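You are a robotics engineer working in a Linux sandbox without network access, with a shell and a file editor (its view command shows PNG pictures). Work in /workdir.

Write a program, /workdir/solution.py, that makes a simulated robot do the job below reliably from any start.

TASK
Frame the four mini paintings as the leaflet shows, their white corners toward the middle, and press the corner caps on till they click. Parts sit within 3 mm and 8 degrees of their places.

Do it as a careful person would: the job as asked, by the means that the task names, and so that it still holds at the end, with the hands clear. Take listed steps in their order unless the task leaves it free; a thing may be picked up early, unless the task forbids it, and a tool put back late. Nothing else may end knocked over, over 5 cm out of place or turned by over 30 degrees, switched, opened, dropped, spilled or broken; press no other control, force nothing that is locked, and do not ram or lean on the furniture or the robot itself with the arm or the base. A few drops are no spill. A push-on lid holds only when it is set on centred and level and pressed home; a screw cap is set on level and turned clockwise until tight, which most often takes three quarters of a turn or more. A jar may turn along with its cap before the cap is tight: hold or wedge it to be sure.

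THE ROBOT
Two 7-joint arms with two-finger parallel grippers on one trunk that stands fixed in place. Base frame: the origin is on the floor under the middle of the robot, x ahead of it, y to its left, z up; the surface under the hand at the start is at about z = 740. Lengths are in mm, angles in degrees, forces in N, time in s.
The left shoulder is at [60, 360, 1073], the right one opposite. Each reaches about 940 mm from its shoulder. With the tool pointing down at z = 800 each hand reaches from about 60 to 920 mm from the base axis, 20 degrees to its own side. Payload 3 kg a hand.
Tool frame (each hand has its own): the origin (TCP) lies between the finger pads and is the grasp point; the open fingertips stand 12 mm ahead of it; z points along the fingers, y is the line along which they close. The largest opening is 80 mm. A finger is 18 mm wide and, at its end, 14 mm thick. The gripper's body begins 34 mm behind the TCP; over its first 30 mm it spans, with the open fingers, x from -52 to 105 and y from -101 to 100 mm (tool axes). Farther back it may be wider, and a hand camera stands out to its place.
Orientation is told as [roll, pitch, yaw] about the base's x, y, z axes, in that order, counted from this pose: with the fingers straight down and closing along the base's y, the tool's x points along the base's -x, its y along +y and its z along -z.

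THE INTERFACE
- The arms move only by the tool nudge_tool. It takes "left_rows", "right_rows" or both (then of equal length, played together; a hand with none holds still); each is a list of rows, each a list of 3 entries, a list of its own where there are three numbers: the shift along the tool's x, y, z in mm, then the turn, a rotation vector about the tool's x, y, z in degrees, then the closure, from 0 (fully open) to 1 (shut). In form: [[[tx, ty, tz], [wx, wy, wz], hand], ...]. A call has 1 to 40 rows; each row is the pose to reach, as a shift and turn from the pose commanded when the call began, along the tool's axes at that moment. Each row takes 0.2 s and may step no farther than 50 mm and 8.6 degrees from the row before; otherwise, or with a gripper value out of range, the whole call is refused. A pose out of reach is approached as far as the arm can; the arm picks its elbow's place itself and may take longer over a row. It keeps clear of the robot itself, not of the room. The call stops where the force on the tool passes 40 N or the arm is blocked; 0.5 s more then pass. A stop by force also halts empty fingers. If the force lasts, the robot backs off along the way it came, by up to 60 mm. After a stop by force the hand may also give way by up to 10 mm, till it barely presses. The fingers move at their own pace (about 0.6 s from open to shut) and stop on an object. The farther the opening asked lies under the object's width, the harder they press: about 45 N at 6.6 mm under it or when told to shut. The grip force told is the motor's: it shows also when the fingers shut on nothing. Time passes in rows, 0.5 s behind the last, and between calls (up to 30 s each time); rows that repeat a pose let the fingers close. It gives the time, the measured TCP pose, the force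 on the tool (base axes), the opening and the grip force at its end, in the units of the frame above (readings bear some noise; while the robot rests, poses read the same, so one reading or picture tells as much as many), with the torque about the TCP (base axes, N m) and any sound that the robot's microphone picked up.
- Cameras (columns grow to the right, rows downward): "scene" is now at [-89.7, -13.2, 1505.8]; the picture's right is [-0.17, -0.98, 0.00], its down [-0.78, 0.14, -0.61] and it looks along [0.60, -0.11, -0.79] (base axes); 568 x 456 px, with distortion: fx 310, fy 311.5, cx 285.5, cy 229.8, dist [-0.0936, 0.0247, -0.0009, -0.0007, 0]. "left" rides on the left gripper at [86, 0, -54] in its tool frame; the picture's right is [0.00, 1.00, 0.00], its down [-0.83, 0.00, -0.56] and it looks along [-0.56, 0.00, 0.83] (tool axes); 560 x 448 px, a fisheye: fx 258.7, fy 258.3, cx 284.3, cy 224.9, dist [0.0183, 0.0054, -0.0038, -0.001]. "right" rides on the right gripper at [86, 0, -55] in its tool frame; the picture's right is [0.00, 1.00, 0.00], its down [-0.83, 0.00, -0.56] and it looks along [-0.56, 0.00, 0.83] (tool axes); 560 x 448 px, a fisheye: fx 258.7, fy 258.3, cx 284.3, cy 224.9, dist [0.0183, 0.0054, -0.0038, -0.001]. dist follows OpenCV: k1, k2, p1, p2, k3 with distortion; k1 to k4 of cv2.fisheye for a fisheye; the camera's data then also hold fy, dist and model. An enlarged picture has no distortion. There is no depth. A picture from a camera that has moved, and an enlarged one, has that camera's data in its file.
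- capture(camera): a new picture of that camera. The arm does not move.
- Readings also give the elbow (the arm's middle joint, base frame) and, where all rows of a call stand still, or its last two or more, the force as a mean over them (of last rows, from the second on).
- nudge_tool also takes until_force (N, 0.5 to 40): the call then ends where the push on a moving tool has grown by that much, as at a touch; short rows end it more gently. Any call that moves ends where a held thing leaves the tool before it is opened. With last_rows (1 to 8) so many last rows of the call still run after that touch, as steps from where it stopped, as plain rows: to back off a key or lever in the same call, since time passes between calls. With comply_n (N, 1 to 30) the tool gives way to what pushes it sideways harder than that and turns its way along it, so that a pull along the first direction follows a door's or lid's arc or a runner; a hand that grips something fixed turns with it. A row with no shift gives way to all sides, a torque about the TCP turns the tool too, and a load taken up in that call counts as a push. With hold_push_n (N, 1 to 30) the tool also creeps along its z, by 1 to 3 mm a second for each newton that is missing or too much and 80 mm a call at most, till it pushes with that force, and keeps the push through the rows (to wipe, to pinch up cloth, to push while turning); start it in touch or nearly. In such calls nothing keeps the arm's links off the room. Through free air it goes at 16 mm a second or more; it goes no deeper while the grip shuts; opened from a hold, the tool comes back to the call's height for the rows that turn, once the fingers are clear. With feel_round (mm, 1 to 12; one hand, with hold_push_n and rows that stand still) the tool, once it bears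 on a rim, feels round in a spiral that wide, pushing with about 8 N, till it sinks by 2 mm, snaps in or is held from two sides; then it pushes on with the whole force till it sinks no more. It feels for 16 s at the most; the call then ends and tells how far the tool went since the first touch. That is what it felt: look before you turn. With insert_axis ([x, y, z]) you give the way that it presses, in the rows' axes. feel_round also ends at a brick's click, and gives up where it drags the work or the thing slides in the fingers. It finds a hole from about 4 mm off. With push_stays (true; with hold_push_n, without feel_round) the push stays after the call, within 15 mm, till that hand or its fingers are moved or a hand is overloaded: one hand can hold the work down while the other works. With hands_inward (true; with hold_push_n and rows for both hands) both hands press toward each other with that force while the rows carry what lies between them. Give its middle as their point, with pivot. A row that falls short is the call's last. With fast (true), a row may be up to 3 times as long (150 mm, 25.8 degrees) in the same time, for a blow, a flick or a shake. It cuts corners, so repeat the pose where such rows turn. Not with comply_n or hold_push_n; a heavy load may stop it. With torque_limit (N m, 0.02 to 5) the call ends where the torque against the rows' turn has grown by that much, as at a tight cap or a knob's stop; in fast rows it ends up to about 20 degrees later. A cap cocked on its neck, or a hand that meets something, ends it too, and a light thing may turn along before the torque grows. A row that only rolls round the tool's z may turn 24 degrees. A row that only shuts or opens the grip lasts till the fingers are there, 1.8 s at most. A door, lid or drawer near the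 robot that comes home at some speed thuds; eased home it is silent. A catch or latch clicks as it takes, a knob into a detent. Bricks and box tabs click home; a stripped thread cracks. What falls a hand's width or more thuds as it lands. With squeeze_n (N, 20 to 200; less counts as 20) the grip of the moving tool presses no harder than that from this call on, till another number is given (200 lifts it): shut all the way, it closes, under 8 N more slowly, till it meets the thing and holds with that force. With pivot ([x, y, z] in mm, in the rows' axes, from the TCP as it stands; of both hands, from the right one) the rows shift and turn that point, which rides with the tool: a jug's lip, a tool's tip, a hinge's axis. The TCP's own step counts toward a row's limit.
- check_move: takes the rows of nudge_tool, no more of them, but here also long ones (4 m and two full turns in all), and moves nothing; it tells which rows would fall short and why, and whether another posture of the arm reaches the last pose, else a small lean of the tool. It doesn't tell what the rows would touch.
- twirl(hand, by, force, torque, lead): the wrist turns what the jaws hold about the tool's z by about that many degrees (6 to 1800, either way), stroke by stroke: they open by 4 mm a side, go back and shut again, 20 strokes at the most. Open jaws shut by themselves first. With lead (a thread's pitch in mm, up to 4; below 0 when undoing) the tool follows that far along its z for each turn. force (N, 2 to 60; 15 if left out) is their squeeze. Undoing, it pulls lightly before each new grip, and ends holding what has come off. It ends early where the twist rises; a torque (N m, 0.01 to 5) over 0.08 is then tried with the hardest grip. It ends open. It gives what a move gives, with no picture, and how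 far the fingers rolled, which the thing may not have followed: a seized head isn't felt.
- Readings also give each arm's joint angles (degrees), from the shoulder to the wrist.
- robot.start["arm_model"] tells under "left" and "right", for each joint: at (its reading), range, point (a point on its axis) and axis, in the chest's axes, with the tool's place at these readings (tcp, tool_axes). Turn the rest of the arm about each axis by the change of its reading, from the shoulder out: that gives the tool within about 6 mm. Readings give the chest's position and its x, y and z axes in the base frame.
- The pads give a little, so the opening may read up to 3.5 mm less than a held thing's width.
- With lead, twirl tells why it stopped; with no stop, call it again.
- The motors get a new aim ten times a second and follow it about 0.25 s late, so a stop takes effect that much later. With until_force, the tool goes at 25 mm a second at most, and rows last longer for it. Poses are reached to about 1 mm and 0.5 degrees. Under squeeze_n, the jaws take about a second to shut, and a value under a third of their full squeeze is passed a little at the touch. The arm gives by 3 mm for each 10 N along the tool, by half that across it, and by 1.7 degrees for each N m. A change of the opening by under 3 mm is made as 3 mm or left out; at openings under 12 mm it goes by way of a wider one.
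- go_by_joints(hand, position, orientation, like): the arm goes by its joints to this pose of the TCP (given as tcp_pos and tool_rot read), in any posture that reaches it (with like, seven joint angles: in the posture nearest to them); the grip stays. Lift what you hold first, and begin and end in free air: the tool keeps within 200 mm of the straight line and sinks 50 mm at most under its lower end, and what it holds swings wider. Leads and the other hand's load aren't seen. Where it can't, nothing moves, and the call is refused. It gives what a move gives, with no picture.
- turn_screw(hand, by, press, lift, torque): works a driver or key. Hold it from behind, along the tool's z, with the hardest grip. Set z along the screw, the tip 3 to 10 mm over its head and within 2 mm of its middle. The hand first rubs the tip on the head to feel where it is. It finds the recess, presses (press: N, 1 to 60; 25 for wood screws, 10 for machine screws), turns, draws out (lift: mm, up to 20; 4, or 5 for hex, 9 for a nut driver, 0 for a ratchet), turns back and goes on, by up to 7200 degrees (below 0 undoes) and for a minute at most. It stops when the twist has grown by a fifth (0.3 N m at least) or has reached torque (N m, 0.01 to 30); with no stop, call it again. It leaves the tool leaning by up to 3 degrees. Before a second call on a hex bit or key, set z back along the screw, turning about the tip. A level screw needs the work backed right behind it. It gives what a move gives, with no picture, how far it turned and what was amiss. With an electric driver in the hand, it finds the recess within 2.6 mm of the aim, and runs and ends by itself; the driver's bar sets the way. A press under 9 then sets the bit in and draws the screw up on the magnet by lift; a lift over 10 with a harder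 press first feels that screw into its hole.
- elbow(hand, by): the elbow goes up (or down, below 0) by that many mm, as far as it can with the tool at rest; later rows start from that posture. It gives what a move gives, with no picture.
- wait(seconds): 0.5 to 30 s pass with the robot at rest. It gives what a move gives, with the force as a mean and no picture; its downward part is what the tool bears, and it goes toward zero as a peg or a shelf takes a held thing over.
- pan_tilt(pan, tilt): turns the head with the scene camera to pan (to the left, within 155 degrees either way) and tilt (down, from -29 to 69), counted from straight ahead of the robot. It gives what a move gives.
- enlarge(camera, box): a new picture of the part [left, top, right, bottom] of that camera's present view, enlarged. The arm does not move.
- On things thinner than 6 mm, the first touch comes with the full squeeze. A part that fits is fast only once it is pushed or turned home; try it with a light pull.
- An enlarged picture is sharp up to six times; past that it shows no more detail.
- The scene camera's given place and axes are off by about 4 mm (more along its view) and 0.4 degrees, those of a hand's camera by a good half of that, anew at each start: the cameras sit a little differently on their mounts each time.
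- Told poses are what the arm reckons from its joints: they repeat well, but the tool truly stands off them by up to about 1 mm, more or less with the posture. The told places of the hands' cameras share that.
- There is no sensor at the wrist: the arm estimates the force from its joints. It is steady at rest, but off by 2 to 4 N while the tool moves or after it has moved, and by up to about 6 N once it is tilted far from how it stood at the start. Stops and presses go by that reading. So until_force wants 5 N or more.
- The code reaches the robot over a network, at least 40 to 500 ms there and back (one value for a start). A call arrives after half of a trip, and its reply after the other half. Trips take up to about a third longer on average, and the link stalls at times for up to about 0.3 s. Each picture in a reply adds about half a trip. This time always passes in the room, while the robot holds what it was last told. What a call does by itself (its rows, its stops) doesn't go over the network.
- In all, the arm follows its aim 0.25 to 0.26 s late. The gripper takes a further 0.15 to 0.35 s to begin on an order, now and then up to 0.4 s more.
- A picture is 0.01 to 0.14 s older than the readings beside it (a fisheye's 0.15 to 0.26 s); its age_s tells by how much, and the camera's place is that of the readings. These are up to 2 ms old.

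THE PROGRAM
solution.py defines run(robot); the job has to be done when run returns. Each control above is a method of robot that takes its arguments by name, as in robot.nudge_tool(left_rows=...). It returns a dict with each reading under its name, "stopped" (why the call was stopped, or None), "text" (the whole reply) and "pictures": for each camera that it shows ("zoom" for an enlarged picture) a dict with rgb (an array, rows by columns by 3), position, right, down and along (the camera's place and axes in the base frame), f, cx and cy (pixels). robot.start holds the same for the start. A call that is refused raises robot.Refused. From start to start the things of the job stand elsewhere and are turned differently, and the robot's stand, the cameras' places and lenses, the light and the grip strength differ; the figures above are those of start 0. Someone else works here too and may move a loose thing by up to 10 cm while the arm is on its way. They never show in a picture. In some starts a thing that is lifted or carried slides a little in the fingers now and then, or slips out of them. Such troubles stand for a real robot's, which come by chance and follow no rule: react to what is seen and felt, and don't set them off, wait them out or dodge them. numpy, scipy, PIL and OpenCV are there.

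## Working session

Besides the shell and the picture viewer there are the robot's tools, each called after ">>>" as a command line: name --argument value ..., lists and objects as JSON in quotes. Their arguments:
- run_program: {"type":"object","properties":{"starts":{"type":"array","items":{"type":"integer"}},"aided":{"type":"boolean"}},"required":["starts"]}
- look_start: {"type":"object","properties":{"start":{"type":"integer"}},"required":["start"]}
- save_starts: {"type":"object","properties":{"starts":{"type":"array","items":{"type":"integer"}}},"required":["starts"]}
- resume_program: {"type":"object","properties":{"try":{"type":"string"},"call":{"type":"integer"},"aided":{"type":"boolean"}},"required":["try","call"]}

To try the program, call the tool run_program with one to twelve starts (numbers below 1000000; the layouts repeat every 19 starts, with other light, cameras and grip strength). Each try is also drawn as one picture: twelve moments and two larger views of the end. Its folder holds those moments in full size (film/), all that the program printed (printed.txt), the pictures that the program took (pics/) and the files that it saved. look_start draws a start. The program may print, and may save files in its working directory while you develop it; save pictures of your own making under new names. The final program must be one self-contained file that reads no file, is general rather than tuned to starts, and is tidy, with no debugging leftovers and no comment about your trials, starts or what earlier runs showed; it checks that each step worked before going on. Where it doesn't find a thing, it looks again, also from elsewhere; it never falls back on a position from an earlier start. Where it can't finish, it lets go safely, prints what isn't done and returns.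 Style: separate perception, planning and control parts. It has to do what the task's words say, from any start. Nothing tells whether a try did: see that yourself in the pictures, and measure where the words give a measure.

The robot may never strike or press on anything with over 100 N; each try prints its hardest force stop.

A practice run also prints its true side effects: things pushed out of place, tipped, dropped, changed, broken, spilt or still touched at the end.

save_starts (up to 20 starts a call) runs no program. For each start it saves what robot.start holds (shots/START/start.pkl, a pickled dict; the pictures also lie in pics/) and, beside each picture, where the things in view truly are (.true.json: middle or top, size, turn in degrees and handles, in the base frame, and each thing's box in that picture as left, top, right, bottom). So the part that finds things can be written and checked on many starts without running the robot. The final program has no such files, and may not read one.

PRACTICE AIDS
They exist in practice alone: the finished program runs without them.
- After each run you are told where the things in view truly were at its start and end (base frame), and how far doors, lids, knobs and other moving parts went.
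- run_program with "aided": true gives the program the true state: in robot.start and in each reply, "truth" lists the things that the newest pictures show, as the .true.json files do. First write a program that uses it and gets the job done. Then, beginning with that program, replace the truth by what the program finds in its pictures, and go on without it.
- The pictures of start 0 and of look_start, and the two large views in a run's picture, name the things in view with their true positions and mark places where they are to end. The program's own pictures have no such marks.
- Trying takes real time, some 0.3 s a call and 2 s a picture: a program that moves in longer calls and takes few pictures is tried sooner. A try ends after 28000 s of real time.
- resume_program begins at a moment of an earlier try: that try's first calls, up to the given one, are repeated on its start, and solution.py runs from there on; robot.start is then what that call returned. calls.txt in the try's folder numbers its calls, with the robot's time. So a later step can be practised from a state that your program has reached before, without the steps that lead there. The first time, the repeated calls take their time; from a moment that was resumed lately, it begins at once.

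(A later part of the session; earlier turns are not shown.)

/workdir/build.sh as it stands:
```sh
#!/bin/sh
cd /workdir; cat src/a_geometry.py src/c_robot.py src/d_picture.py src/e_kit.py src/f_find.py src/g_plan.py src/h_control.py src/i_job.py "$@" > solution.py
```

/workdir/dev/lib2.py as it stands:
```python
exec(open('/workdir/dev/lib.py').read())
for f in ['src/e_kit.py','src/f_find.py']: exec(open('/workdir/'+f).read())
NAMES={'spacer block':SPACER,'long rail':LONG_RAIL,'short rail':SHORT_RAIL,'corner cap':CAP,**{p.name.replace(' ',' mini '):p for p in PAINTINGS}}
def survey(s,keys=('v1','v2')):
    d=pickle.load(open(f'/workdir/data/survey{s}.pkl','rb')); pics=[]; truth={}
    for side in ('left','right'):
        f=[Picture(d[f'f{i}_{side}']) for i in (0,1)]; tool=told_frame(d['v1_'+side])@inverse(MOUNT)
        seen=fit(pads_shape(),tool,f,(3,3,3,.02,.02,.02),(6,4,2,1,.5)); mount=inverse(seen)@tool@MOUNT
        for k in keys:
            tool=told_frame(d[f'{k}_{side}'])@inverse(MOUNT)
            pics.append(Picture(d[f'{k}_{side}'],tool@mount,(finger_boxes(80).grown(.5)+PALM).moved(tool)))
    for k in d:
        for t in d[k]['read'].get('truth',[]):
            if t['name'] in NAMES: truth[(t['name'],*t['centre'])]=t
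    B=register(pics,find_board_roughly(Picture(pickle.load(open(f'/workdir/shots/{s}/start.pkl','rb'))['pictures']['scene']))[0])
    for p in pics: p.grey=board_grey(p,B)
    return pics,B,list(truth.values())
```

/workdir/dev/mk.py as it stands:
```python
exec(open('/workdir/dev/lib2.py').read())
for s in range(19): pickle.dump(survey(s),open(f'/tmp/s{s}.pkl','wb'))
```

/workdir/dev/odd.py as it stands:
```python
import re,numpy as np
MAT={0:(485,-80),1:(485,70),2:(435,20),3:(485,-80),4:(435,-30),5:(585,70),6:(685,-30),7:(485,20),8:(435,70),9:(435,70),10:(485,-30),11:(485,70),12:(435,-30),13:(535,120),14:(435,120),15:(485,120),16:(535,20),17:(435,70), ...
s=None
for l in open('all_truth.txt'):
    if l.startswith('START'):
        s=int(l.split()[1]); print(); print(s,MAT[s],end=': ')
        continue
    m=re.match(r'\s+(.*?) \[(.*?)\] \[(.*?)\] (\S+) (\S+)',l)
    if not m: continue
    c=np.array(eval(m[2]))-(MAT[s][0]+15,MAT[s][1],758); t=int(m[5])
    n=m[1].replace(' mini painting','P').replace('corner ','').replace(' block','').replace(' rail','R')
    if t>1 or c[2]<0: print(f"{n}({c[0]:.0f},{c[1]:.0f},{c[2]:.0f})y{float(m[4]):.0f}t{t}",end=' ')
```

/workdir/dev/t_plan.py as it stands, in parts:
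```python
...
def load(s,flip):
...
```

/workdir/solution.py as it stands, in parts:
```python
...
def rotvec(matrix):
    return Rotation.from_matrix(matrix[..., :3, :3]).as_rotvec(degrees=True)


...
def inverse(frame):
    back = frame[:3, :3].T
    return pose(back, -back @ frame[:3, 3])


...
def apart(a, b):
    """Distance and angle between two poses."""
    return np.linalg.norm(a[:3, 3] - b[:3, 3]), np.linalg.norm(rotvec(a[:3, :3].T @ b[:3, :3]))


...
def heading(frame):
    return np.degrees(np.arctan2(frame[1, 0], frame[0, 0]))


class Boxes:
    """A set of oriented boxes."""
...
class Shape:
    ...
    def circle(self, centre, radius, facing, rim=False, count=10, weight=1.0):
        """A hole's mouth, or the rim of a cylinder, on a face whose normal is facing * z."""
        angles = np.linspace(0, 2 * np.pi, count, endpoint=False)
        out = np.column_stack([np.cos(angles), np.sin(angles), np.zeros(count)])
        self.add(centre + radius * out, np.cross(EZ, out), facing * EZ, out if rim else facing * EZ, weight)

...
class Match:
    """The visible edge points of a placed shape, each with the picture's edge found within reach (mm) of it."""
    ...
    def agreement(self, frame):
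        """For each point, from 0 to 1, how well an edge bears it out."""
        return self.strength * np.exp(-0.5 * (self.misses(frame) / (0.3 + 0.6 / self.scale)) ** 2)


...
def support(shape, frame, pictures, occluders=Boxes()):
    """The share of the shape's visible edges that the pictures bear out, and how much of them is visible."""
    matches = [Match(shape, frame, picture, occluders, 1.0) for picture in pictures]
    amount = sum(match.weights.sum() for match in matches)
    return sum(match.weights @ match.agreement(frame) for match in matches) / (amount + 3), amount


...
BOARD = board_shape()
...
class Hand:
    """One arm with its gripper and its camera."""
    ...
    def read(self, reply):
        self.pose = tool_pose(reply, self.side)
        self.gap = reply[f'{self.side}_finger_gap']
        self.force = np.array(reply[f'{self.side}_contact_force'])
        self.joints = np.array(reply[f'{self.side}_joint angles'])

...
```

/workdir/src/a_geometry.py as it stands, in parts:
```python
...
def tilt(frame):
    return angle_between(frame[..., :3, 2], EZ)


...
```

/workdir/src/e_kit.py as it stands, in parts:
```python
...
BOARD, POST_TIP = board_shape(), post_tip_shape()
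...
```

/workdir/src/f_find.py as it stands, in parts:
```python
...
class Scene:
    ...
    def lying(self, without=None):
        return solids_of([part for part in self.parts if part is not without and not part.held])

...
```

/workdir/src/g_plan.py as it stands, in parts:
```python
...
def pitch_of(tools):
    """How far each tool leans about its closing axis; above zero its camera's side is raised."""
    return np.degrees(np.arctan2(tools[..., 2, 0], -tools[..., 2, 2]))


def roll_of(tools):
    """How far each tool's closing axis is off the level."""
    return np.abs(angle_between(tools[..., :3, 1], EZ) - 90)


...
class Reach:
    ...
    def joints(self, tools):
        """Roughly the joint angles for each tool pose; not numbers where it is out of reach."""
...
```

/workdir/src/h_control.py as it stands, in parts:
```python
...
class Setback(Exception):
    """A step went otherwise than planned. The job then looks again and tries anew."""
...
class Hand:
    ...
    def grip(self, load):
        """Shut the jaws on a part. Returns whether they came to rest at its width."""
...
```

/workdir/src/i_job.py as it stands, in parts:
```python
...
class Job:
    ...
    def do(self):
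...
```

```bash
cd /workdir && cat src/h_control.py src/i_job.py
```

```text
# ======================================================================================
# Control: the hands
# ======================================================================================

class Setback(Exception):
    """A step went otherwise than planned. The job then looks again and tries anew."""


@dataclass
class Load:
    """A part between the jaws, with the tool's pose in the part's frame."""

    part: Part
    grip: np.ndarray
    width: float
    tries: int = 0


class Hand:
    """One arm with its gripper and its camera. pose is where the tool is, aim where it was last told to be."""

    def __init__(self, robot, side):
        self.robot, self.side = robot, side
        self.outward = 1 if side == 'left' else -1
        self.kinematics = Kinematics(robot.start, side)
        self.reach = Reach(self.kinematics)
        self.load, self.parked, self.opening, self.clicks = None, False, 80.0, 0
        self.read(robot.start)
        self.aim = self.pose
        self.lens = robot.start['pictures'][side]
        self.mount = self.told_mount = inverse(self.pose) @ told_frame(self.lens)
        self.grey, self.pad_pictures = np.full(3, 100.0), []

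    def read(self, reply):
        angles = Rotation.from_euler('xyz', reply[f'{self.side}_tool_rot'], degrees=True)
        self.pose = pose(angles.as_matrix() @ TOOL_DOWN, reply[f'{self.side}_tcp_pos'])
        self.gap = reply[f'{self.side}_finger_gap']
        self.joints = np.array(reply[f'{self.side}_joint angles'])
        self.clicks += any(line.startswith('heard') and ('snap' in line or 'click' in line)
                           for line in reply['text'].splitlines())
        if self.load:
            self.load.part.frame = self.pose @ inverse(self.load.grip)

    def body(self):
        """The hand and its load, in the tool's frame."""
        if self.load:
            return HAND + finger_boxes(self.gap) + self.load.part.kind.box.moved(inverse(self.load.grip))
        return HAND + finger_boxes(*sorted((self.gap, self.opening)))

    def holds_load(self):
        return -4 < self.gap - self.load.width < 2.5

    def rows(self, path):
        rows, before = [], np.zeros(3)
        for step in inverse(self.aim) @ np.array(path):
            short = rotvec(step)
            before = min(short, short - 360 * unit(short), key=lambda vector: np.linalg.norm(vector - before))
            rows.append([step[:3, 3].tolist(), before.tolist(), 1 - self.opening / 80])
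        return {f'{self.side}_rows': rows}

    def can_follow(self, path):
        try:
            return 'every row is in reach' in self.robot.check_move(**self.rows(path))['text']
        except self.robot.Refused:
            return False

    def play(self, path, **options):
        """One call of nudge_tool. Returns why it was stopped, or None."""
        reply = self.robot.nudge_tool(**self.rows(path), **options)
        self.read(reply)
        distance, angle = apart(self.pose, path[-1])
        arrived = not reply['stopped'] and 'hold_push_n' not in options and distance < 1.2 and angle < 1
        self.aim = mixed(path[-1], self.pose, 0.4) if arrived else self.pose
        self.parked = False
        return reply['stopped']

    def go(self, *path, pace=45.0):
        """Go through the poses of a free path."""
        steps = dense([self.aim, *path], pace) + [path[-1]]
        while steps:
            stopped = self.play(steps[:32])
            distance, angle = apart(self.pose, steps[:32][-1])
            if stopped or distance > 4 or angle > 3:
                self.reach.failed.append(path[-1])
                raise Setback(stopped or 'the arm fell short')
            steps = steps[32:]

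    def align(self, goal):
        """Go to a pose nearby as exactly as the arm can, and let the fingers get to their opening."""
        for _ in range(3):
            self.go(goal, pace=15)
            if max(apart(self.pose, goal)) < 0.4 and (self.load or abs(self.gap - self.opening) < 1):
                break

    def lower(self, goal, force):
        """Go slowly toward a pose until the hand meets that force. Returns how far it stays above the pose."""
        stopped = self.play(dense([self.aim, goal], 4.0)[:40], until_force=force)
        if stopped and self.load and not self.holds_load():
            raise Setback(stopped)
        return self.pose[2, 3] - goal[2, 3]

    def feel_round(self, radius):
        """Bear down on what the load rests on and circle until it sinks."""
        self.play([self.aim] * 3, hold_push_n=10, feel_round=radius, insert_axis=(-self.aim[2, :3]).tolist())

    def set_opening(self, opening, **options):
        self.opening = float(np.clip(opening, 0, 80))
        self.play([self.aim], **options)

    def grip(self, load):
        """Shut the jaws on a part. Returns whether they came to rest at its width."""
        self.set_opening(0, squeeze_n=45 if load.part.kind.slender else 30)
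        if self.gap > load.width + 0.5:
            self.set_opening(0)
        self.load = load
        load.part.held = self.holds_load()
        if not load.part.held:
            self.load = None
        return load.part.held

    def release(self, opening):
        self.load.part.held, self.load = False, None
        for _ in range(3):
            self.set_opening(opening)
            if self.gap > opening - 1.2:
                break

    def raise_elbow(self):
        """Lift the elbow again if it has swung out to the side."""
        if abs(self.joints[2]) > 35:
            self.read(self.robot.elbow(hand=self.side, by=200))

    def enlarged(self, points):
        whole = Picture(self.lens, self.pose @ self.mount)
        pixels = whole.project(points)[0]
        middle, half = (pixels.min(0) + pixels.max(0)) / 2, np.clip(np.ptp(pixels, axis=0).max() / 2, 40, 150)
        low = np.clip(middle - half, 0, whole.size - 2 * half)
        return self.robot.enlarge(camera=self.side, box=[int(v) for v in (*low, *(low + 2 * half))])['pictures']['zoom']

    def look(self, points=None):
        """A picture from the hand's camera, enlarged to the given points if there are any."""
        shot = self.robot.capture(camera=self.side)['pictures'][self.side] if points is None else self.enlarged(points)
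        blinds = (finger_boxes(self.gap).grown(0.5) + PALM).moved(self.pose)
        picture = Picture(shot, self.pose @ self.mount, blinds, self.grey)
        picture.mount = self.mount
        return picture

    def calibrate(self):
        """Work out where the camera truly sits, from how it has seen the wide open fingers, now and before."""
        for side in (-1, 1):
            pad = Boxes.spanning((-12, 12, *sorted((side * 34, side * 56)), -9, 15)).moved(self.pose)
            self.pad_pictures.append(Picture(self.enlarged(pad.corners()), self.told_mount))
        seen = fit(pads_shape(), np.eye(4), self.pad_pictures, (3, 3, 3, 0.02, 0.02, 0.02), (6, 4, 2, 1, 0.5))
        self.mount = inverse(seen) @ self.told_mount


# ======================================================================================
# Control: the job
# ======================================================================================

class Unfinished(Exception):
    """The job cannot go on."""


class Job:
    SURVEY_POINTS = ((-110, 150), (70, 150), (70, 380), (-110, 380))
    LOOK_HEIGHTS = (70, 28, 28, 28)

    def __init__(self, robot):
        self.robot = robot
        self.hands = [Hand(robot, side) for side in ('left', 'right')]
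        self.scene = Scene(find_board_roughly(Picture(robot.start['pictures']['scene']))[0])
        self.planner = Planner(self.scene, self.hands)

    # ---------------------------------------------------------------------------------- moving about

    def travel(self, hand, goal, *then):
        """Bring a hand to a pose, if it can also go on from there through the poses in then."""
        other = self.planner.other(hand)
        if not other.parked and not other.load:
            self.park(other)
        if not self.follow_route(hand, goal, *then):
            hand.reach.failed.append(goal)
            raise Setback('no way there')

    def follow_route(self, hand, goal, *then):
        for path in itertools.islice(self.planner.routes(hand, goal), 4):
            if hand.can_follow([*path, *then]):
                hand.go(*path)
                hand.raise_elbow()
                return True
        return False

    def park(self, hand):
        if not any(self.follow_route(hand, goal) for goal in self.planner.parking(hand)):
            raise Setback('no way to the side')
        hand.parked = True

    def rise(self, hand, height):
        """Lift a hand straight up, slowly at first."""
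        start = hand.aim
        hand.go(*[raised(start, step) for step in (3, 8, 16) if step < height], raised(start, height), pace=25)

    def recover(self):
        """After a setback, find out what the hands still hold and bring them clear of the table."""
        for hand in self.hands:
            if hand.parked:
                continue
            hand.play([hand.aim])
            if hand.load and not hand.holds_load():
                self.scene.parts.remove(hand.load.part)
                hand.load = None
            lowest = apply(hand.aim, hand.body().corners())[:, 2].min() - self.scene.board[2, 3]
            if lowest < CRUISE_HEIGHT - 10:
                hand.play(dense([hand.aim, raised(hand.aim, CRUISE_HEIGHT - lowest)], 10))

    # ---------------------------------------------------------------------------------- looking

    def view(self, hand, point, distance):
        """Bring a hand's camera to look at a point."""
        for _ in range(3):
            cost, tool = self.planner.view(hand, point, distance)
            try:
                if np.isfinite(cost):
                    return self.travel(hand, tool)
            except Setback:
                self.recover()
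        raise Setback('no view')

    def best_viewer(self, point, distance):
        return min(self.hands, key=lambda hand: self.planner.view(hand, point, distance)[0] + hand.parked)

    def survey(self, distance=300.0):
        """Look over the table with both hands, and find the board, the leaflet and all loose parts anew."""
        scene, pictures = self.scene, {hand: [] for hand in self.hands}
        for hand in self.hands:
            hand.opening = 80.0
            for x, y in self.SURVEY_POINTS:
                self.view(hand, apply(scene.board, (x, y * hand.outward, 0)), distance)
                if len(hand.pad_pictures) < 4:
                    hand.calibrate()
                pictures[hand].append(hand.look())
            for picture in pictures[hand]:
                picture.frame = picture.frame @ inverse(picture.mount) @ hand.mount
        views = [picture for hand in self.hands for picture in pictures[hand]]
        scene.parts = [part for part in scene.parts if part.place is not None]
        scene.move_board(register(views, scene.board, scene.lying()))
        for hand in self.hands:
            hand.grey = np.median([board_grey(picture, scene.board) for picture in pictures[hand]], axis=0)
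            for picture in pictures[hand]:
                picture.grey = hand.grey
        leaflet = find_leaflet(views, scene.board)
        if leaflet is not None:
            scene.leaflet = leaflet_boxes().moved(inverse(scene.board) @ leaflet)
        scene.parts += find_parts(views, scene, scene.spots())

    def anchor(self, picture):
        """Make the scene agree with where a picture shows the board."""
        board = fit(BOARD, self.scene.board, [picture], (1.5, 1.5, 1.5, 0.01, 0.01, 0.2), (4, 2.5, 1.2), self.scene.lying())
        if support(BOARD, board, [picture], self.scene.lying())[0] > 0.3:
            self.scene.move_board(board)

    def search_near(self, hand, point):
        """Look for the missing parts round a point, first from where the hand is and then from higher up."""
        pictures, missing = [], len(self.scene.missing())
        for distance in (None, 240):
            if distance:
                self.view(hand, point, distance)
            pictures.append(hand.look())
            self.anchor(pictures[-1])
            found = find_parts(pictures, self.scene, self.scene.spots(point))
            self.scene.parts += [part for part in found if distance or part.score > 0.35]
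            if len(self.scene.missing()) < missing:
                break

    def inspect(self, hand, part, pictures):
        """Take a close picture of a loose part, add it to the pictures, and settle the part's pose by them."""
        pictures.append(hand.look(part.kind.box.grown(14).moved(part.frame).corners()))
        seen = examine(part, pictures, self.scene.board, self.scene.screens(part))
        if seen.score < CLEAR_SCORE:
            self.scene.refute(part)
            self.recover()
            self.search_near(hand, part.frame[:3, 3])
            raise Setback('the part is not where it was')
        part.frame = seen.frame

    # ---------------------------------------------------------------------------------- taking a part

    def choose(self, kinds):
        """The loose part to deal with next: one that lies well, near the hand at work."""
        def trouble(part):
            distance = min(np.linalg.norm(part.frame[:2, 3] - hand.pose[:2, 3]) + 400 * hand.parked for hand in self.hands)
            off = off_board(apply(inverse(self.scene.board), part.frame[:3, 3])).max() > -5
            return 2 * part.setbacks + (off or tilt(part.frame) > 5) - (part.detours > 0) + distance / 1000

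        return min(self.scene.loose(kinds), key=trouble)

    def fetch(self, part):
        """Go to a loose part, looking at it on the way down, and take it."""
        move, hand, pictures = self.planner.first_move(part), None, []
        if move is None:
            hand = self.best_viewer(part.frame[:3, 3], 150)
            self.view(hand, part.frame[:3, 3], 150)
            self.anchor(hand.look())
            self.inspect(hand, part, pictures)
            move = self.planner.first_move(part)
        for height in self.LOOK_HEIGHTS:
            if move is None:
                break
            move.hand.opening = move.hold.opening
            self.travel(move.hand, raised(move.hold.tool, height), move.hold.tool)
            if move.hand is not hand:
                hand, pictures = move.hand, []
                self.anchor(hand.look())
            self.inspect(hand, part, pictures)
            move = self.planner.first_move(part)
            if move and move.hand is hand and height < 40 and in_line(move.hold.tool, hand.pose):
                return self.take(hand, part, move.hold)
        raise Setback('no good hold')

    def take(self, hand, part, hold):
        hand.opening = hold.opening
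        hand.align(raised(hold.tool, 24))
        if hand.lower(hold.tool, 8) < 2.5:
            miss = (inverse(hold.tool) @ hand.pose)[:3, 3] * (1, 0, 1)
            if hand.grip(Load(part, hold.grip @ shift(*miss), hold.width)):
                return self.rise(hand, 30)
            hand.set_opening(hold.opening)
        hand.reach.failed.append(hold.tool)
        raise Setback('the jaws did not get the part')

    # ---------------------------------------------------------------------------------- bringing it somewhere

    def deliver(self, hand):
        """Make one move with the part that a hand holds."""
        move = self.planner.next_move(hand, hand.load.tries < 3)
        if move is None:
            raise Unfinished(f'there is nowhere to put a {hand.load.part.kind.name}')
        if move.place is not None:
            self.fit_in(move)
        elif move.takeover is not None:
            self.hand_over(move)
        else:
            self.set_down(move)

    def check_grip(self, hand, pictures):
        load = hand.load
        grip, score = measure_grip(load.part.kind, hand.pose, load.grip, pictures)
        if score > 0.3:
            load.grip, load.part.frame = grip, hand.pose @ inverse(grip)

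    def set_down(self, move):
        hand, part = move.hand, move.hand.load.part
        tool = move.target @ hand.load.grip
        self.travel(hand, raised(tool, 22), tool)
        if hand.lower(raised(tool, -1), 6) > 6:
            hand.reach.failed.append(tool)
            raise Setback('the spot is not free')
        hand.release(move.opening)
        part.frame = at_rest(part.kind, part.frame, self.scene.board)
        part.detours += 1
        self.rise(hand, 45)

    def hand_over(self, move):
        giver, taker, load = move.hand, self.planner.other(move.hand), move.hand.load
        kind, hold = load.part.kind, move.takeover
        self.travel(giver, move.target @ load.grip)
        taker.opening = hold.opening
        tool = load.part.frame @ hold.grip
        self.travel(taker, tool @ shift(z=-60), tool)
        screens = (HAND + finger_boxes(giver.gap)).moved(giver.pose)
        frame = fit(kind.shape, load.part.frame, [taker.look()], (3, 3, 3, 2, 2, 2), (6, 4, 2, 1), screens)
        tool = frame @ hold.grip
        taker.align(tool @ shift(z=-25))
        taker.lower(tool, 8)
        if apart(taker.pose, tool)[0] > 3 or not taker.grip(Load(load.part, hold.grip, hold.width)):
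            load.part.held = True
            taker.set_opening(hold.opening)
            taker.go(taker.aim @ shift(z=-60), pace=15)
            taker.reach.failed.append(tool)
            raise Setback('the other hand did not get the part')
        giver.release(move.opening)
        load.part.held = True
        giver.go(giver.aim @ shift(z=-15), giver.aim @ shift(z=-70), pace=20)
        self.park(giver)

    def sight_place(self, hand, end):
        """Measure the held part and the board in the same pictures. Returns where the part has to go."""
        kind, scene = hand.load.part.kind, self.scene
        if kind.slender:
            focus = apply(hand.pose, grid([0, 95], [-25, 25], [0, 40]))
        else:
            focus = (kind.box.grown(6).moved(hand.load.part.frame) + kind.box.grown(10).moved(scene.board @ end)).corners()
        pictures = [hand.look(), hand.look(focus)]
        self.check_grip(hand, pictures)
        occluders = scene.lying().grown(0.5) + hand.load.part.solids.grown(1)
        scene.move_board(fit(BOARD, scene.board, pictures, (2, 2, 2, 0.01, 0.01, 0.3), (4, 2.5, 1.2), occluders))
        board = fit(BOARD, scene.board, pictures, (1, 1, 1, 0.3, 0.3, 0.2), (2, 1.2, 1), occluders)
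        if kind is CAP:
            tip = board @ shift(*end[:2, 3], POST_TOP)
            post, score = find_post(tip, pictures[1:], hand.load.part.solids)
            board = post @ inverse(tip) @ board if score > 0.45 else board
        outward = 0.3 * unit(end[:3, 3] * (1, 1, 0)) * kind.slender
        return board @ shift(*outward) @ end

    def fit_in(self, move):
        """Set the held part on its place, let go, and see that it sits there."""
        hand, load = move.hand, move.hand.load
        part, kind = load.part, load.part.kind
        end, planned = inverse(self.scene.board) @ move.target, move.target @ load.grip
        self.travel(hand, raised(planned, kind.lead + 14), planned)
        load.tries += 1
        target = self.sight_place(hand, end)
        tool = target @ load.grip
        if not in_line(tool, planned, 6, 6) or abs(tool - planned)[2, 3] > 5:
            return
        hand.align(raised(tool, kind.lead + 3))
        if not self.sink(hand, tool):
            self.rise(hand, (raised(tool, kind.lead + 14) - hand.pose)[2, 3])
            return
        clicked = kind is CAP and self.press_cap(hand)
        hand.release(move.opening)
        self.rise(hand, 60)
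        self.confirm(hand, part, move.place, target, clicked)

    def sink(self, hand, tool):
        """Lower the held part over its pins. Returns whether it went down."""
        kind = hand.load.part.kind
        down = 5.5 if kind is CAP else 3.0
        hand.clicks = 0
        if hand.lower(raised(tool, -4), 7) - 4 < down:
            return True
        hand.feel_round(3)
        if (hand.pose - tool)[2, 3] < down:
            return True
        return hand.lower(raised(hand.aim, (tool - hand.aim)[2, 3] - 4), 7) - 4 < down

    def press_cap(self, hand):
        """Push the held cap down until it clicks."""
        for force in (20, 28):
            if not hand.clicks:
                hand.lower(raised(hand.aim, -14), force)
        return hand.clicks > 0

    def confirm(self, hand, part, place, target, clicked):
        """See whether a part that was let go sits on its place, pressing it home if it stands proud."""
        kind = part.kind
        for pressed in (False, True):
            pictures = [hand.look(kind.box.grown(10).moved(target).corners())] + [hand.look() for _ in range(kind.slender)]
            seen = find_seated(kind, target, pictures, self.scene.screens(part))
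            corners = (apply(seen.frame, kind.box.corners()) - apply(target, kind.box.corners()))
            proud, aside = corners[:, 2].max(), np.linalg.norm((seen.frame - target)[:2, 3])
            if seen.score > 0.3 and aside < 2.5 and proud < 2.8 and (kind is not CAP or clicked or proud < 1.5):
                part.frame, part.place = self.scene.board @ place, place
                return
            if pressed or seen.score < 0.3 or aside > 2.5:
                break
            clicked = self.press_home(hand, seen) or clicked
        part.frame = seen.frame
        raise Setback('the part does not sit on its place')

    def press_home(self, hand, part):
        """Press on the highest part of a part's top with the shut fingers. Returns whether it clicked."""
        start, kind = hand.aim, part.kind
        tops = apply(part.frame, grid([-0.5, 0.5] if kind.slender else [0], [0], [1]) * kind.half)
        tool = pose(swing(start[:3, 2], -EZ) @ start[:3, :3], tops[np.argmax(tops[:, 2])] + 12 * EZ)
        hand.opening, hand.clicks = 0.0, 0
        hand.go(raised(tool, 40))
        hand.align(raised(tool, 8))
        hand.lower(raised(tool, -kind.lead - 10), 30 if kind is CAP else 15)
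        hand.go(raised(tool, 40), start)
        return hand.clicks > 0

    # ---------------------------------------------------------------------------------- the whole

    def complete(self, kinds):
        """Fit all parts of one step of the leaflet."""
        surveys = 0
        for _ in range(16 * sum(len(kind.places) for kind in kinds)):
            if not any(self.scene.free_places(kind) for kind in kinds):
                return
            holder, part = next((hand for hand in self.hands if hand.load), None), None
            try:
                if holder:
                    self.deliver(holder)
                elif self.scene.loose(kinds):
                    part = self.choose(kinds)
                    self.fetch(part)
                elif surveys < 3:
                    surveys += 1
                    self.survey((300.0, 250.0, 340.0)[surveys - 1])
                else:
                    raise Unfinished('a part cannot be found')
            except Setback:
                if part:
                    part.setbacks += 1
                self.recover()
        if any(self.scene.free_places(kind) for kind in kinds):
            raise Unfinished('too many tries failed')

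    def let_go(self):
        """Put down whatever a hand still holds."""
        for hand in self.hands:
            for _ in range(3):
                if hand.load:
                    try:
                        self.set_down(self.planner.putting_away(hand))
                    except Setback:
                        self.recover()

    def do(self):
        try:
            self.survey()
            for kinds in STEPS:
                self.complete(kinds)
        except Unfinished as reason:
            self.let_go()
            left = [f'{len(self.scene.free_places(kind))} x {kind.name}' for kind in KINDS if self.scene.free_places(kind)]
            print(f'Not finished: {reason}. Not fitted: {", ".join(left)}.')
        for hand in self.hands:
            if not hand.parked:
                self.park(hand)


def run(robot):
    Job(robot).do()
```

```bash
cd /workdir && cat dev/t_plan.py dev/lib3.py dev/dbg.py dev/mk_scene.py; ls dev data | head -100; python3 dev/odd.py 2>/dev/null | head -80
```

```text
exec(open('/workdir/dev/lib3.py').read())
BY={k.name:k for k in KINDS}
def load(s,flip):
    B,L,f,truth=pickle.load(open(f'/workdir/data/scene{s}.pkl','rb'))
    job=Job.__new__(Job); job.hands=[Hand(Fake(s),k) for k in ('left','right')]; sc=job.scene=Scene(B); job.planner=Planner(sc,job.hands)
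    sc.leaflet=leaflet_boxes().moved(L)
    for n,fr in f:
        p=Part(BY[n],fr)
        if n=='cap':
            t=min([t for t in truth if t['name']=='corner cap'],key=lambda t:np.linalg.norm(fr[:3,3]-t['centre']))
            c=np.array(t['centre'],float)+(B[:3,3]-(MAT[s][0]+15,MAT[s][1],758)); b=apply(inverse(B),c)
            p.frame=pose(None,c)
            if t['tilt']>150: p.frame=p.frame@turn(EX,180)
            elif t['tilt']>50:
                out=(-EX,EX,-EY,EY)[np.argmax(off_board(b))]*flip; p.frame=pose(axes(out,np.cross(EZ,out)),c+0.5*EZ)
        sc.parts.append(p)
    return job
def put(h,T):
    h.pose=h.aim=T; h.joints=h.kinematics.solve(T)[0][0]; h.parked=False
def park(job,h): put(h,job.planner.parking(h)[0]); h.parked=True
def go(job,h,T,out):
    o=job.planner.other(h)
    if not o.parked and not o.load: park(job,o)
    r=next(job.planner.routes(h,T),None)
    if r is None: out.append('NOROUTE')
    elif not h.kinematics.solve(r)[1].all(): out.append('route-ik')
    put(h,T)
    if h.load: h.load.part.frame=T@inverse(h.load.grip)
for s in map(int,sys.argv[2:]):
    job=load(s,int(sys.argv[1])); sc=job.scene; t0=time.time(); lines=[]; n=0
    for h in job.hands: park(job,h)
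    for step in STEPS:
        while sc.loose(step):
            p=job.choose(step); b=apply(inverse(sc.board),p.frame[:3,3]); out=[f'{p.kind.name}{b.round(0)}t{tilt(p.frame):.0f}']; t1=time.time()
            m=job.planner.first_move(p); n+=1
            if m is None or p.detours>3: lines.append(out[0]+' NO PLAN'); sc.parts.remove(p); continue
            h=m.hand; h.opening=h.gap=m.hold.opening; go(job,h,raised(m.hold.tool,70),out); put(h,raised(m.hold.tool,30)); h.gap=m.hold.width
            out.append(f'{h.side[0]} c{m.cost:.1f} p{pitch_of(m.hold.tool):.0f} r{roll_of(m.hold.tool):.0f} w{m.hold.width:.0f}/{m.hold.opening:.0f} x{m.hold.grip[0,3]:.0f}'); odd=m.cost>4.5
            h.load=Load(p,m.hold.grip,m.hold.width); p.held=True; p.frame=h.pose@inverse(h.load.grip)
            while h.load:
                m=job.planner.next_move(h,True)
                if m is None: out.append('NO PUT'); odd=True; h.load=None; sc.parts.remove(p); break
                T=m.target@h.load.grip
                if m.place is not None:
                    go(job,h,raised(T,p.kind.lead+14),out); out.append(f'fit p{pitch_of(T):.0f} c{m.cost:.1f}'); p.place=m.place; p.frame=sc.board@m.place; h.load=None; p.held=False; put(h,raised(T,60))
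                elif m.takeover is not None:
                    go(job,h,T,out); o=job.planner.other(h); o.opening=o.gap=m.takeover.opening; T2=m.target@m.takeover.grip; go(job,o,T2@shift(z=-60),out); put(o,T2)
                    out.append(f'HAND c{m.cost:.1f} x{m.takeover.grip[0,3]:.0f} {h.joints.round(0)} {o.joints.round(0)}'); o.load=Load(p,m.takeover.grip,m.takeover.width); h.load=None; o.gap=18; h.gap=h.opening=48; put(h,T@shift(z=-70)); go(job,h,job.planner.parking(h)[0],out); h.parked=True; h=o; odd=True
                else:
                    go(job,h,raised(T,22),out); p.frame=at_rest(p.kind,m.target,sc.board); p.detours+=1; h.load=None; p.held=False; put(h,raised(T,45)); odd=True
                    out.append(f'DOWN p{pitch_of(T):.0f} t{tilt(m.target):.0f} {apply(inverse(sc.board),m.target[:3,3]).round(0)} c{m.cost:.1f}')
            if odd or any('route' in o.lower() for o in out): lines.append(' '.join(out)+f' {time.time()-t1:.0f}s')
    print(s,n,'takes',f'{time.time()-t0:.0f}s'); [print('   ',l) for l in lines]; sys.stdout.flush()
exec(open('/workdir/dev/lib2.py').read())
for f in ['g_plan','h_control','i_job']: exec(open(f'/workdir/src/{f}.py').read())
class Fake:
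    def __init__(s,n): s.start=pickle.load(open(f'/workdir/shots/{n}/start.pkl','rb'))


import pickle,time,os
np.set_printoptions(suppress=True,linewidth=200,precision=2)
LOG=open('log.txt','w')
def log(*a):
    print(*a,file=LOG); LOG.flush()
_play=Hand.play
def play(self,poses,**kw):
    o=_play(self,poses,**kw); k=self.side
    extra=[l for l in o['text'].split('\n') if not l.startswith(('left','right','chest','head','clock'))]
    log('  ',k[0],o['clock'],'n',len(poses),'aim',poses[-1][:3,3].round(1),'err',(self.pose-poses[-1])[:3,3].round(1),round(apart(self.pose,poses[-1])[1],1),'F',o[k+'_contact_force'],'gap',self.gap,o[k+'_finger_force'],kw or '',o['stopped'] or '',extra or '')
    return o
Hand.play=play
def draw(pic,items,scale=1,gamma=0.7):
    im=(255*(pic.rgb[...,::-1]/255.)**gamma).astype(np.uint8).copy()
    for it in items:
        m=Match(it[0],it[1],pic,it[2] if len(it)>2 else Boxes(),1.0)
        for uv,a in zip(m.pixels,m.agreement(it[1])):
            cv2.circle(im,tuple((uv*16).astype(int)),16,(0,255,0) if a>0.4 else (0,0,255),-1,cv2.LINE_AA,4)
    return im
def keep(name,pic,items=()):
    cv2.imwrite('d_'+name+'.jpg',draw(pic,items))
def down(x,y,z,yaw=0,pitch=0): return pose(rot(EZ*yaw)@TOOL_DOWN@rot(EY*pitch),(x,y,z))
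exec(open('/workdir/dev/lib3.py').read())
for s in map(int,sys.argv[1:]):
    pics,B,truth=pickle.load(open(f'/tmp/s{s}.pkl','rb')); t0=time.time()
    sc=Scene(B); L=find_leaflet(pics,B); sc.leaflet=leaflet_boxes().moved(inverse(B)@L)
    f=find_parts(pics,sc,sc.spots()); out=[]
    for p in f:
        T=[t for t in truth if NAMES[t['name']] is p.kind]
        t=min(T,key=lambda t:np.linalg.norm(p.frame[:3,3]-t['centre'])); e=np.linalg.norm(p.frame[:3,3]-t['centre'])
        dy=(heading(p.frame)-t['yaw']+180)%360-180
        if not p.kind.white_corner: dy=(dy+90)%180-90
        dt=tilt(p.frame)-t['tilt']
        if p.kind is CAP: dy=dt=0
        if e>6 or abs(dy)>4 or abs(dt)>5 or p.score<0.25: out.append(f"{p.kind.name} {p.score:.2f} e{e:.0f} y{dy:.0f} t{tilt(p.frame):.0f}/{t['tilt']}")
    print(s,len(f),f'{time.time()-t0:.0f}s',out,flush=True)
    pickle.dump((B,inverse(B)@L,[(p.kind.name,p.frame) for p in f],truth),open(f'/workdir/data/scene{s}.pkl','wb'))
data:
scene0.pkl
scene1.pkl
scene10.pkl
scene11.pkl
scene12.pkl
scene13.pkl
scene14.pkl
scene15.pkl
scene16.pkl
scene17.pkl
scene18.pkl
scene2.pkl
scene3.pkl
scene4.pkl
scene5.pkl
scene6.pkl
scene7.pkl
scene8.pkl
scene9.pkl
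survey0.pkl
survey1.pkl
survey10.pkl
survey11.pkl
survey12.pkl
survey13.pkl
survey14.pkl
survey15.pkl
survey16.pkl
survey17.pkl
survey18.pkl
survey2.pkl
survey3.pkl
survey4.pkl
survey5.pkl
survey6.pkl
survey7.pkl
survey8.pkl
survey9.pkl

dev:
base.py
dbg.py
drv.py
e2.py
e3.py
e4.py
e5.py
find0.py
lib.py
lib2.py
lib3.py
m_col.py
m_fing.py
m_panel.py
m_parts.py
m_post.py
mk.py
mk_scene.py
mont.py
odd.py
rect.py
t.py
t_det.py
t_find.py
t_kin.py
t_plan.py
t_show.py

0 (485, -80): blueP(-4,-381,-1)y179t24 cap(-43,367,-11)y-4t88 cap(153,-69,-11)y-91t88 
1 (485, 70): longR(-107,370,10)y-33t14 shortR(9,-391,-9)y-11t90 
2 (435, 20): cap(-196,-48,-11)y-9t180 shortR(31,-375,7)y157t21 spacer(-186,142,5)y115t33 
3 (485, -80): cap(-195,-236,-11)y65t180 cap(188,72,-11)y-78t88 longR(-94,381,-6)y174t0 spacer(-183,209,6)y-60t35 
4 (435, -30): cap(164,-108,-11)y153t180 
5 (585, 70): cap(-184,-132,-11)y-23t0 longR(-17,374,8)y21t17 shortR(83,-392,-9)y-176t90 tealP(-74,-377,3)y54t18 
6 (685, -30): cap(-186,94,-11)y148t0 cap(-182,-25,-11)y-89t90 shortR(-86,-377,8)y-44t14 
7 (485, 20): cap(-186,-243,-11)y92t88 shortR(-78,-385,-9)y10t90 
8 (435, 70): cap(153,101,-11)y88t87 longR(59,377,9)y-40t11 shortR(-32,-376,-9)y-178t90 
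9 (435, 70): cap(157,55,-11)y-100t0 spacer(-183,233,7)y-50t33 spacer(-68,-383,-1)y-11t35 
10 (485, -30): cap(-183,65,-11)y-88t87 longR(0,386,-9)y176t90 shortR(74,-371,9)y-41t16 spacer(-203,263,-2)y94t90 spacer(-90,-372,4)y-97t30 
11 (485, 70): shortR(-24,-380,6)y-153t18 spacer(-191,103,1)y84t47 spacer(-92,368,7)y134t33 
12 (435, -30): spacer(-184,142,6)y-2t37 
13 (535, 120): cap(-194,180,-11)y-130t180 shortR(-12,-389,-9)y-5t90 
14 (435, 120): cap(-195,-9,-11)y-10t180 cap(-194,-199,-11)y-86t180 cap(164,24,-11)y67t180 shortR(60,-370,9)y-146t19 tealP(-99,-378,2)y-167t22 
15 (485, 120): longR(27,367,10)y-23t18 spacer(-201,252,-2)y-98t90 
16 (535, 20): cap(-195,-9,-11)y101t180 cap(-185,-79,-11)y143t0 shortR(8,-392,-9)y1t90 
17 (435, 70): cap(155,41,-11)y95t0 
18 (685, -30): cap(-182,-78,-11)y99t87 cap(-182,-37,-11)y82t87 spacer(-185,278,5)y111t36 
```

```bash
cd /workdir && cat > dev/dbg.py <<'EOF'


import pickle,time,os,traceback
np.set_printoptions(suppress=True,linewidth=200,precision=1)
LOG=open('log.txt','w'); G=dict(clock=0,n=0,truth=[],job=None,k=0)
def log(*a):
    print(f"{G['clock']:6.1f} #{G['n']}",*a,file=LOG); LOG.flush()
class Proxy:
    def __init__(s,r): s._r=r; s.start=r.start; s.Refused=r.Refused
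    def __getattr__(s,name):
        f=getattr(s._r,name)
        def g(**kw):
            G['n']+=1
            try: o=f(**kw)
            except s.Refused as e: log('REFUSED',name,e); raise
            G['clock']=o.get('clock',G['clock']); G['last']=o
            if o.get('truth'): G['truth']=o['truth']
            if name=='check_move' and 'every row is in reach' not in o['text']: log('   check:',o['text'][:300].replace('\n',' | '))
            if name in('elbow','go_by_joints','pan_tilt'): log('   ',name,kw)
            return o
        return g
_play=Hand.play
def play(self,path,**kw):
    r=_play(self,path,**kw); o=G['last']; k=self.side
    extra=[l for l in o['text'].split('\n') if not l.startswith(('left_','right_','chest','head pan','clock'))]
    log('     ',k[0],'n',len(path),'to',path[-1][:3,3],'err',(self.pose-path[-1])[:3,3],round(apart(self.pose,path[-1])[1],1),'F',o[k+'_contact_force'],'gap',self.gap,'q',self.joints.round().astype(int),kw or '',r or '',extra or '')
    return r
Hand.play=play
def draw(pic,items,gamma=0.7):
    im=(255*(pic.rgb[...,::-1]/255.)**gamma).astype(np.uint8).copy()
    for it in items:
        m=Match(it[0],it[1],pic,it[2] if len(it)>2 else Boxes(),1.0)
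        for uv,a in zip(m.pixels,m.agreement(it[1])):
            cv2.circle(im,tuple((uv*16).astype(int)),16,(0,255,0) if a>0.4 else (0,0,255),-1,cv2.LINE_AA,4)
    return im
def keep(name,pic,items=()):
    G['k']+=1; n=f"d{G['n']:04d}_{name}.jpg"; cv2.imwrite(n,draw(pic,items)); return n
def dump(name,obj):
    pickle.dump(obj,open(f"p{G['n']:04d}_{name}.pkl",'wb'))
def bare(p): return dict(frame=p.frame,rgb=p.rgb.astype(np.uint8),focal=p.focal,centre=p.centre,model=p.model,dist=p.dist,blinds=(p.blinds.frames,p.blinds.halves),grey=p.grey)
def bx(b): return (b.frames,b.halves)
def where(frame):
    b=inverse(G['job'].scene.board)@frame
    return f'{b[:3,3]} y{heading(frame):.0f} t{tilt(frame):.0f}'
def near_truth(frame):
    T=[t for t in G['truth'] if 'centre' in t]
    if not T: return ''
    t=min(T,key=lambda t:np.linalg.norm(frame[:3,3]-t['centre']))
    return f"| true {t['name']} d{frame[:3,3]-t['centre']} y{t.get('yaw')} t{t.get('tilt')}"
def wrap(owner,name,after=None,before=None):
    f=getattr(owner,name) if not isinstance(owner,dict) else owner[name]
    def g(*a,**k):
        if before: before(*a,**k)
        r=f(*a,**k)
        if after: after(r,*a,**k)
        return r
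    if isinstance(owner,dict): owner[name]=g
    else: setattr(owner,name,g)
def _sb(self,*a):
    Exception.__init__(self,*a); log('SETBACK',*a,[f.name for f in traceback.extract_stack()[-6:-1] if f.name!='g'])
Setback.__init__=_sb
def show_move(m):
    if m is None: return 'NONE'
    h=m.hold
    return f"{m.hand.side[0]} c{m.cost:.1f} p{pitch_of(h.tool):.0f} r{roll_of(h.tool):.0f} w{h.width:.0f}/{h.opening:.0f} g{h.grip[:3,3]} "+('fit' if m.place is not None else 'hand' if m.takeover is not None else 'down')+' '+where(m.target)
def state():
    j=G['job']; sc=j.scene
    return dict(board=sc.board,leaflet=bx(sc.leaflet),parts=[(p.kind.name,p.frame,p.score,p.place,p.held,p.detours,p.setbacks) for p in sc.parts],
        hands=[dict(pose=h.pose,aim=h.aim,joints=h.joints,gap=h.gap,opening=h.opening,parked=h.parked,mount=h.mount,grey=h.grey,failed=h.reach.failed,load=h.load and (sc.parts.index(h.load.part),h.load.grip,h.load.width,h.load.tries)) for h in j.hands])
M=globals()
wrap(Planner,'first_move',lambda r,s,p:(log('  first',show_move(r)),r is None and dump('noplan',state())))
wrap(Planner,'next_move',lambda r,s,h,m:log('  next',show_move(r)))
wrap(Job,'fetch',before=lambda s,p:(log('FETCH',p.kind.name,where(p.frame)),dump('state',state())))
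wrap(Job,'survey',lambda r,s,*a:[log('board',s.scene.board[:3,3],round(heading(s.scene.board),2),'mounts',[(inverse(h.told_mount)@h.mount)[:3,3] for h in s.hands])],before=lambda s,*a:log('SURVEY',a))
def _fp(r,pics,sc,spots):
    for p in r: log('  found',p.kind.name,f'{p.score:.2f}',where(p.frame),near_truth(p.frame))
    dump('find',([bare(p) for p in pics],state(),spots))
wrap(M,'find_parts',_fp)
def _ex(r,part,pics,board,occ):
    log('  examine',f'{r.score:.2f}',where(r.frame),'moved',(r.frame-part.frame)[:3,3],keep('ex',pics[-1],[(r.kind.shape,r.frame,occ)]),near_truth(r.frame))
    dump('ex',(part.kind.name,part.frame,[bare(p) for p in pics],board,bx(occ),G['truth']))
wrap(M,'examine',_ex)
def _mg(r,kind,tool,grip,pics):
    d=inverse(tool)@(tool@inverse(r[0])); d0=inverse(grip)
    log('  grip',f'{r[1]:.2f}','slid',(d-d0)[:3,3],rotvec(d@grip),near_truth(tool@inverse(r[0]))); G['held']=(kind.shape,tool@inverse(r[0])); G['pics']=pics
    dump('grip',(kind.name,tool,grip,[bare(p) for p in pics],G['job'].scene.board,G['truth']))
wrap(M,'measure_grip',_mg)
def _fpo(r,tip,pics,occ): log('  post',f'{r[1]:.2f}',(r[0]-tip)[:3,3]); G['post']=(POST_TIP,r[0],occ)
wrap(M,'find_post',_fpo)
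def _sp0(s,h,end): G['b0']=s.scene.board; G['post']=None
def _sp(r,s,h,end):
    b=r@inverse(end); occ=s.scene.lying()+h.load.part.solids
    log('  sight','board',(s.scene.board-G['b0'])[:3,3],'target',(r-G['b0']@end)[:3,3],f"sup {support(BOARD,b,G['pics'],occ)[0]:.2f}",keep('sight',G['pics'][-1],[G['held'],G['post'] or (BOARD,b,occ)]))
wrap(Job,'sight_place',_sp,_sp0)
def _fs(r,kind,target,pics,occ):
    log('  seated',f'{r.score:.2f}',(r.frame-target)[:3,3],rotvec(r.frame@inverse(target)),keep('seat',pics[0],[(kind.shape,r.frame,occ)]),near_truth(r.frame))
    dump('seat',(kind.name,target,[bare(p) for p in pics],bx(occ),G['truth']))
wrap(M,'find_seated',_fs)
wrap(Job,'sink',lambda r,s,h,t:log('  sink',r,(h.pose-t)[:3,3]))
wrap(Job,'confirm',lambda r,s,h,p,*a:log('PLACED',p.kind.name,where(p.frame)))
wrap(Job,'press_home',before=lambda *a:log('PRESS HOME'))
wrap(Job,'hand_over',before=lambda *a:log('HANDOVER'))
wrap(Job,'set_down',before=lambda *a:log('SETDOWN'))
wrap(Job,'search_near',before=lambda *a:log('SEARCH NEAR'))
def _b0(s,h,*a): G['b0']=G['job'].scene.board
wrap(Job,'anchor',lambda r,s,p:log('  anchor',(s.scene.board-G['b0'])[:3,3]),_b0)
def run(robot):
    t0=time.process_time()
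    job=G['job']=Job(Proxy(robot))
    try: job.do()
    except Exception:
        log('CRASH',traceback.format_exc()); print('CRASH',traceback.format_exc()[-600:])
    log('END cpu',round(time.process_time()-t0))
    txt=open('log.txt').read()
    print('placed',txt.count('PLACED'),'setbacks',txt.count('SETBACK'),'clock',G['clock'])
EOF
./build.sh dev/dbg.py && python3 -c "
import ast;ast.parse(open('solution.py').read())" && python3 - <<'EOF'
import json,glob
print(json.load(open('/workdir/shots/17/pics/000_scene.true.json'))[:3] if glob.glob('/workdir/shots/17/pics/000_scene.true.json') else glob.glob('/workdir/shots/17/*/*'))
EOF
```

```text
Traceback (most recent call last):
  File "<stdin>", line 2, in <module>
KeyError: slice(None, 3, None)
```

```bash
cd /workdir && python3 - <<'EOF'
import json,glob
d=json.load(open('/workdir/shots/17/pics/000_scene.true.json'))
print(str(d)[:900])
EOF
grep -n truth dev/e5.py | head; grep -n "truth" dev/mk.py
```

```text
{'time_s': 0.0, 'things': [{'name': 'spacer block', 'centre': [378.0, 289.0, 768.0], 'size': [52.0, 32.0, 20.0], 'yaw': -96.0, 'tilt': 0, 'foot_top_z': [758.0, 778.0], 'box': [210, 231, 228, 243]}, {'name': 'teal mini painting', 'centre': [429.0, -121.0, 766.0], 'size': [70.0, 50.0, 16.0], 'yaw': 141.0, 'tilt': 0, 'foot_top_z': [758.0, 774.0], 'box': [322, 224, 345, 245]}, {'name': 'spacer block', 'centre': [309.0, -122.0, 768.0], 'size': [52.0, 32.0, 20.0], 'yaw': -27.0, 'tilt': 0, 'foot_top_z': [758.0, 778.0], 'box': [327, 254, 342, 273]}, {'name': 'pink mini painting', 'centre': [568.0, 271.0, 766.0], 'size': [70.0, 50.0, 16.0], 'yaw': -53.0, 'tilt': 0, 'foot_top_z': [758.0, 774.0], 'box': [224, 190, 246, 207]}, {'name': 'spacer block', 'centre': [307.0, 33.0, 768.0], 'size': [52.0, 32.0, 20.0], 'yaw': 5.0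, 'tilt': 0, 'foot_top_z': [758.0, 778.0], 'box': [284, 252, 293, 269]}, {'name'
```

```bash
cd /workdir && grep -n "truth" dev/*.py | grep -v "^dev/dbg" | head -8; sed -i "s/if o.get('truth'): G\['truth'\]=o\['truth'\]/if o.get('truth'): G['truth']=o['truth']['things'] if isinstance(o['truth'],dict) else o['truth']/" dev/dbg.py && ./build.sh dev/dbg.py
```

```text
dev/e4.py:5:    truth={}
dev/e4.py:10:    T=[t for k in ('left','right','scene') for t in robot.capture(camera=k)['truth']]
dev/lib2.py:5:    d=pickle.load(open(f'/workdir/data/survey{s}.pkl','rb')); pics=[]; truth={}
dev/lib2.py:13:        for t in d[k]['read'].get('truth',[]):
dev/lib2.py:14:            if t['name'] in NAMES: truth[(t['name'],*t['centre'])]=t
dev/lib2.py:17:    return pics,B,list(truth.values())
dev/m_col.py:6:    pics,B,truth=survey(s)
dev/m_col.py:7:    pickle.dump((pics,B,truth),open(f'/tmp/s{s}.pkl','wb'))
```

>>> run_program --starts '[17]' --aided true

```text
start 17: the program ran to its end; ended at 586 s after 474 calls; force stops 0; side effects: none; picture: runs/008_start17/film.png
truly, at the start (base frame, mm): spacer block middle [378.0, 289.0, 768.0], turned -96.0 degrees; teal mini painting middle [429.0, -121.0, 766.0], turned 141.0 degrees; spacer block middle [309.0, -122.0, 768.0], turned -27.0 degrees; pink mini painting middle [568.0, 271.0, 766.0], turned -53.0 degrees; spacer block middle [307.0, 33.0, 768.0], turned 5.0 degrees; blue mini painting middle [550.0, -120.0, 766.0], turned -90.0 degrees; spacer block middle [303.0, -231.0, 768.0], turned -63.0 degrees; gold mini painting middle [465.0, 260.0, 766.0], turned -90.0 degrees; long rail middle [435.0, 340.0, 770.0], turned 0.0 degrees; short rail middle [519.0, -203.0, 770.0], turned -3.0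 degrees; long rail middle [535.0, 397.0, 770.0], turned -10.0 degrees; short rail middle [530.0, -271.0, 770.0], turned -2.0 degrees; corner cap middle [281.0, 236.0, 765.0], turned 57.0 degrees; corner cap middle [605.0, 111.0, 747.0], turned 95.0 degrees; corner cap middle [325.0, 203.0, 765.0], turned -85.0 degrees; corner cap middle [326.0, -52.0, 765.0], turned 109.0 degrees
truly, at the end (base frame, mm): teal mini painting middle [485.0, 113.0, 783.0], turned -88.0 degrees; pink mini painting middle [485.0, 26.0, 783.0], turned -90.0 degrees; blue mini painting middle [417.0, 26.0, 783.0], turned -90.0 degrees; gold mini painting middle [416.0, 114.0, 783.0], turned -87.0 degrees; long rail middle [366.0, 69.0, 779.0], turned -90.0 degrees; short rail middle [450.0, -35.0, 779.0], turned 0.0 degrees; long rail middle [534.0, 70.0, 779.0], turned -90.0 degrees; short rail middle [451.0, 174.0, 779.0], turned 0.0 degrees; corner cap middle [535.0, -34.0, 798.0], turned 96.0 degrees; corner cap middle [366.0, 174.0, 798.0], turned -85.0 degrees; corner cap middle [367.0, -34.0, 798.0], turned 109.0 degrees; red long-sleeved shirt middle [411.0, 724.0, 765.0], its own corners (two of the hem, then the upper outer ends) [[463.0, 640.0, 743.0], [418.0, 845.0, 742.0], [393.0, 769.0, 743.0], [434.0, 694.0, 748.0]], the middle of its top edge [333.0, 741.0, 747.0], 16% lying open; folded teal painting shirt middle [680.0, 716.0, 771.0], turned -89.0 degrees; folded teal painting shirt middle [690.0, 720.0, 750.0], turned -91.0 degrees
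placed 16 setbacks 0 clock 586.0
```

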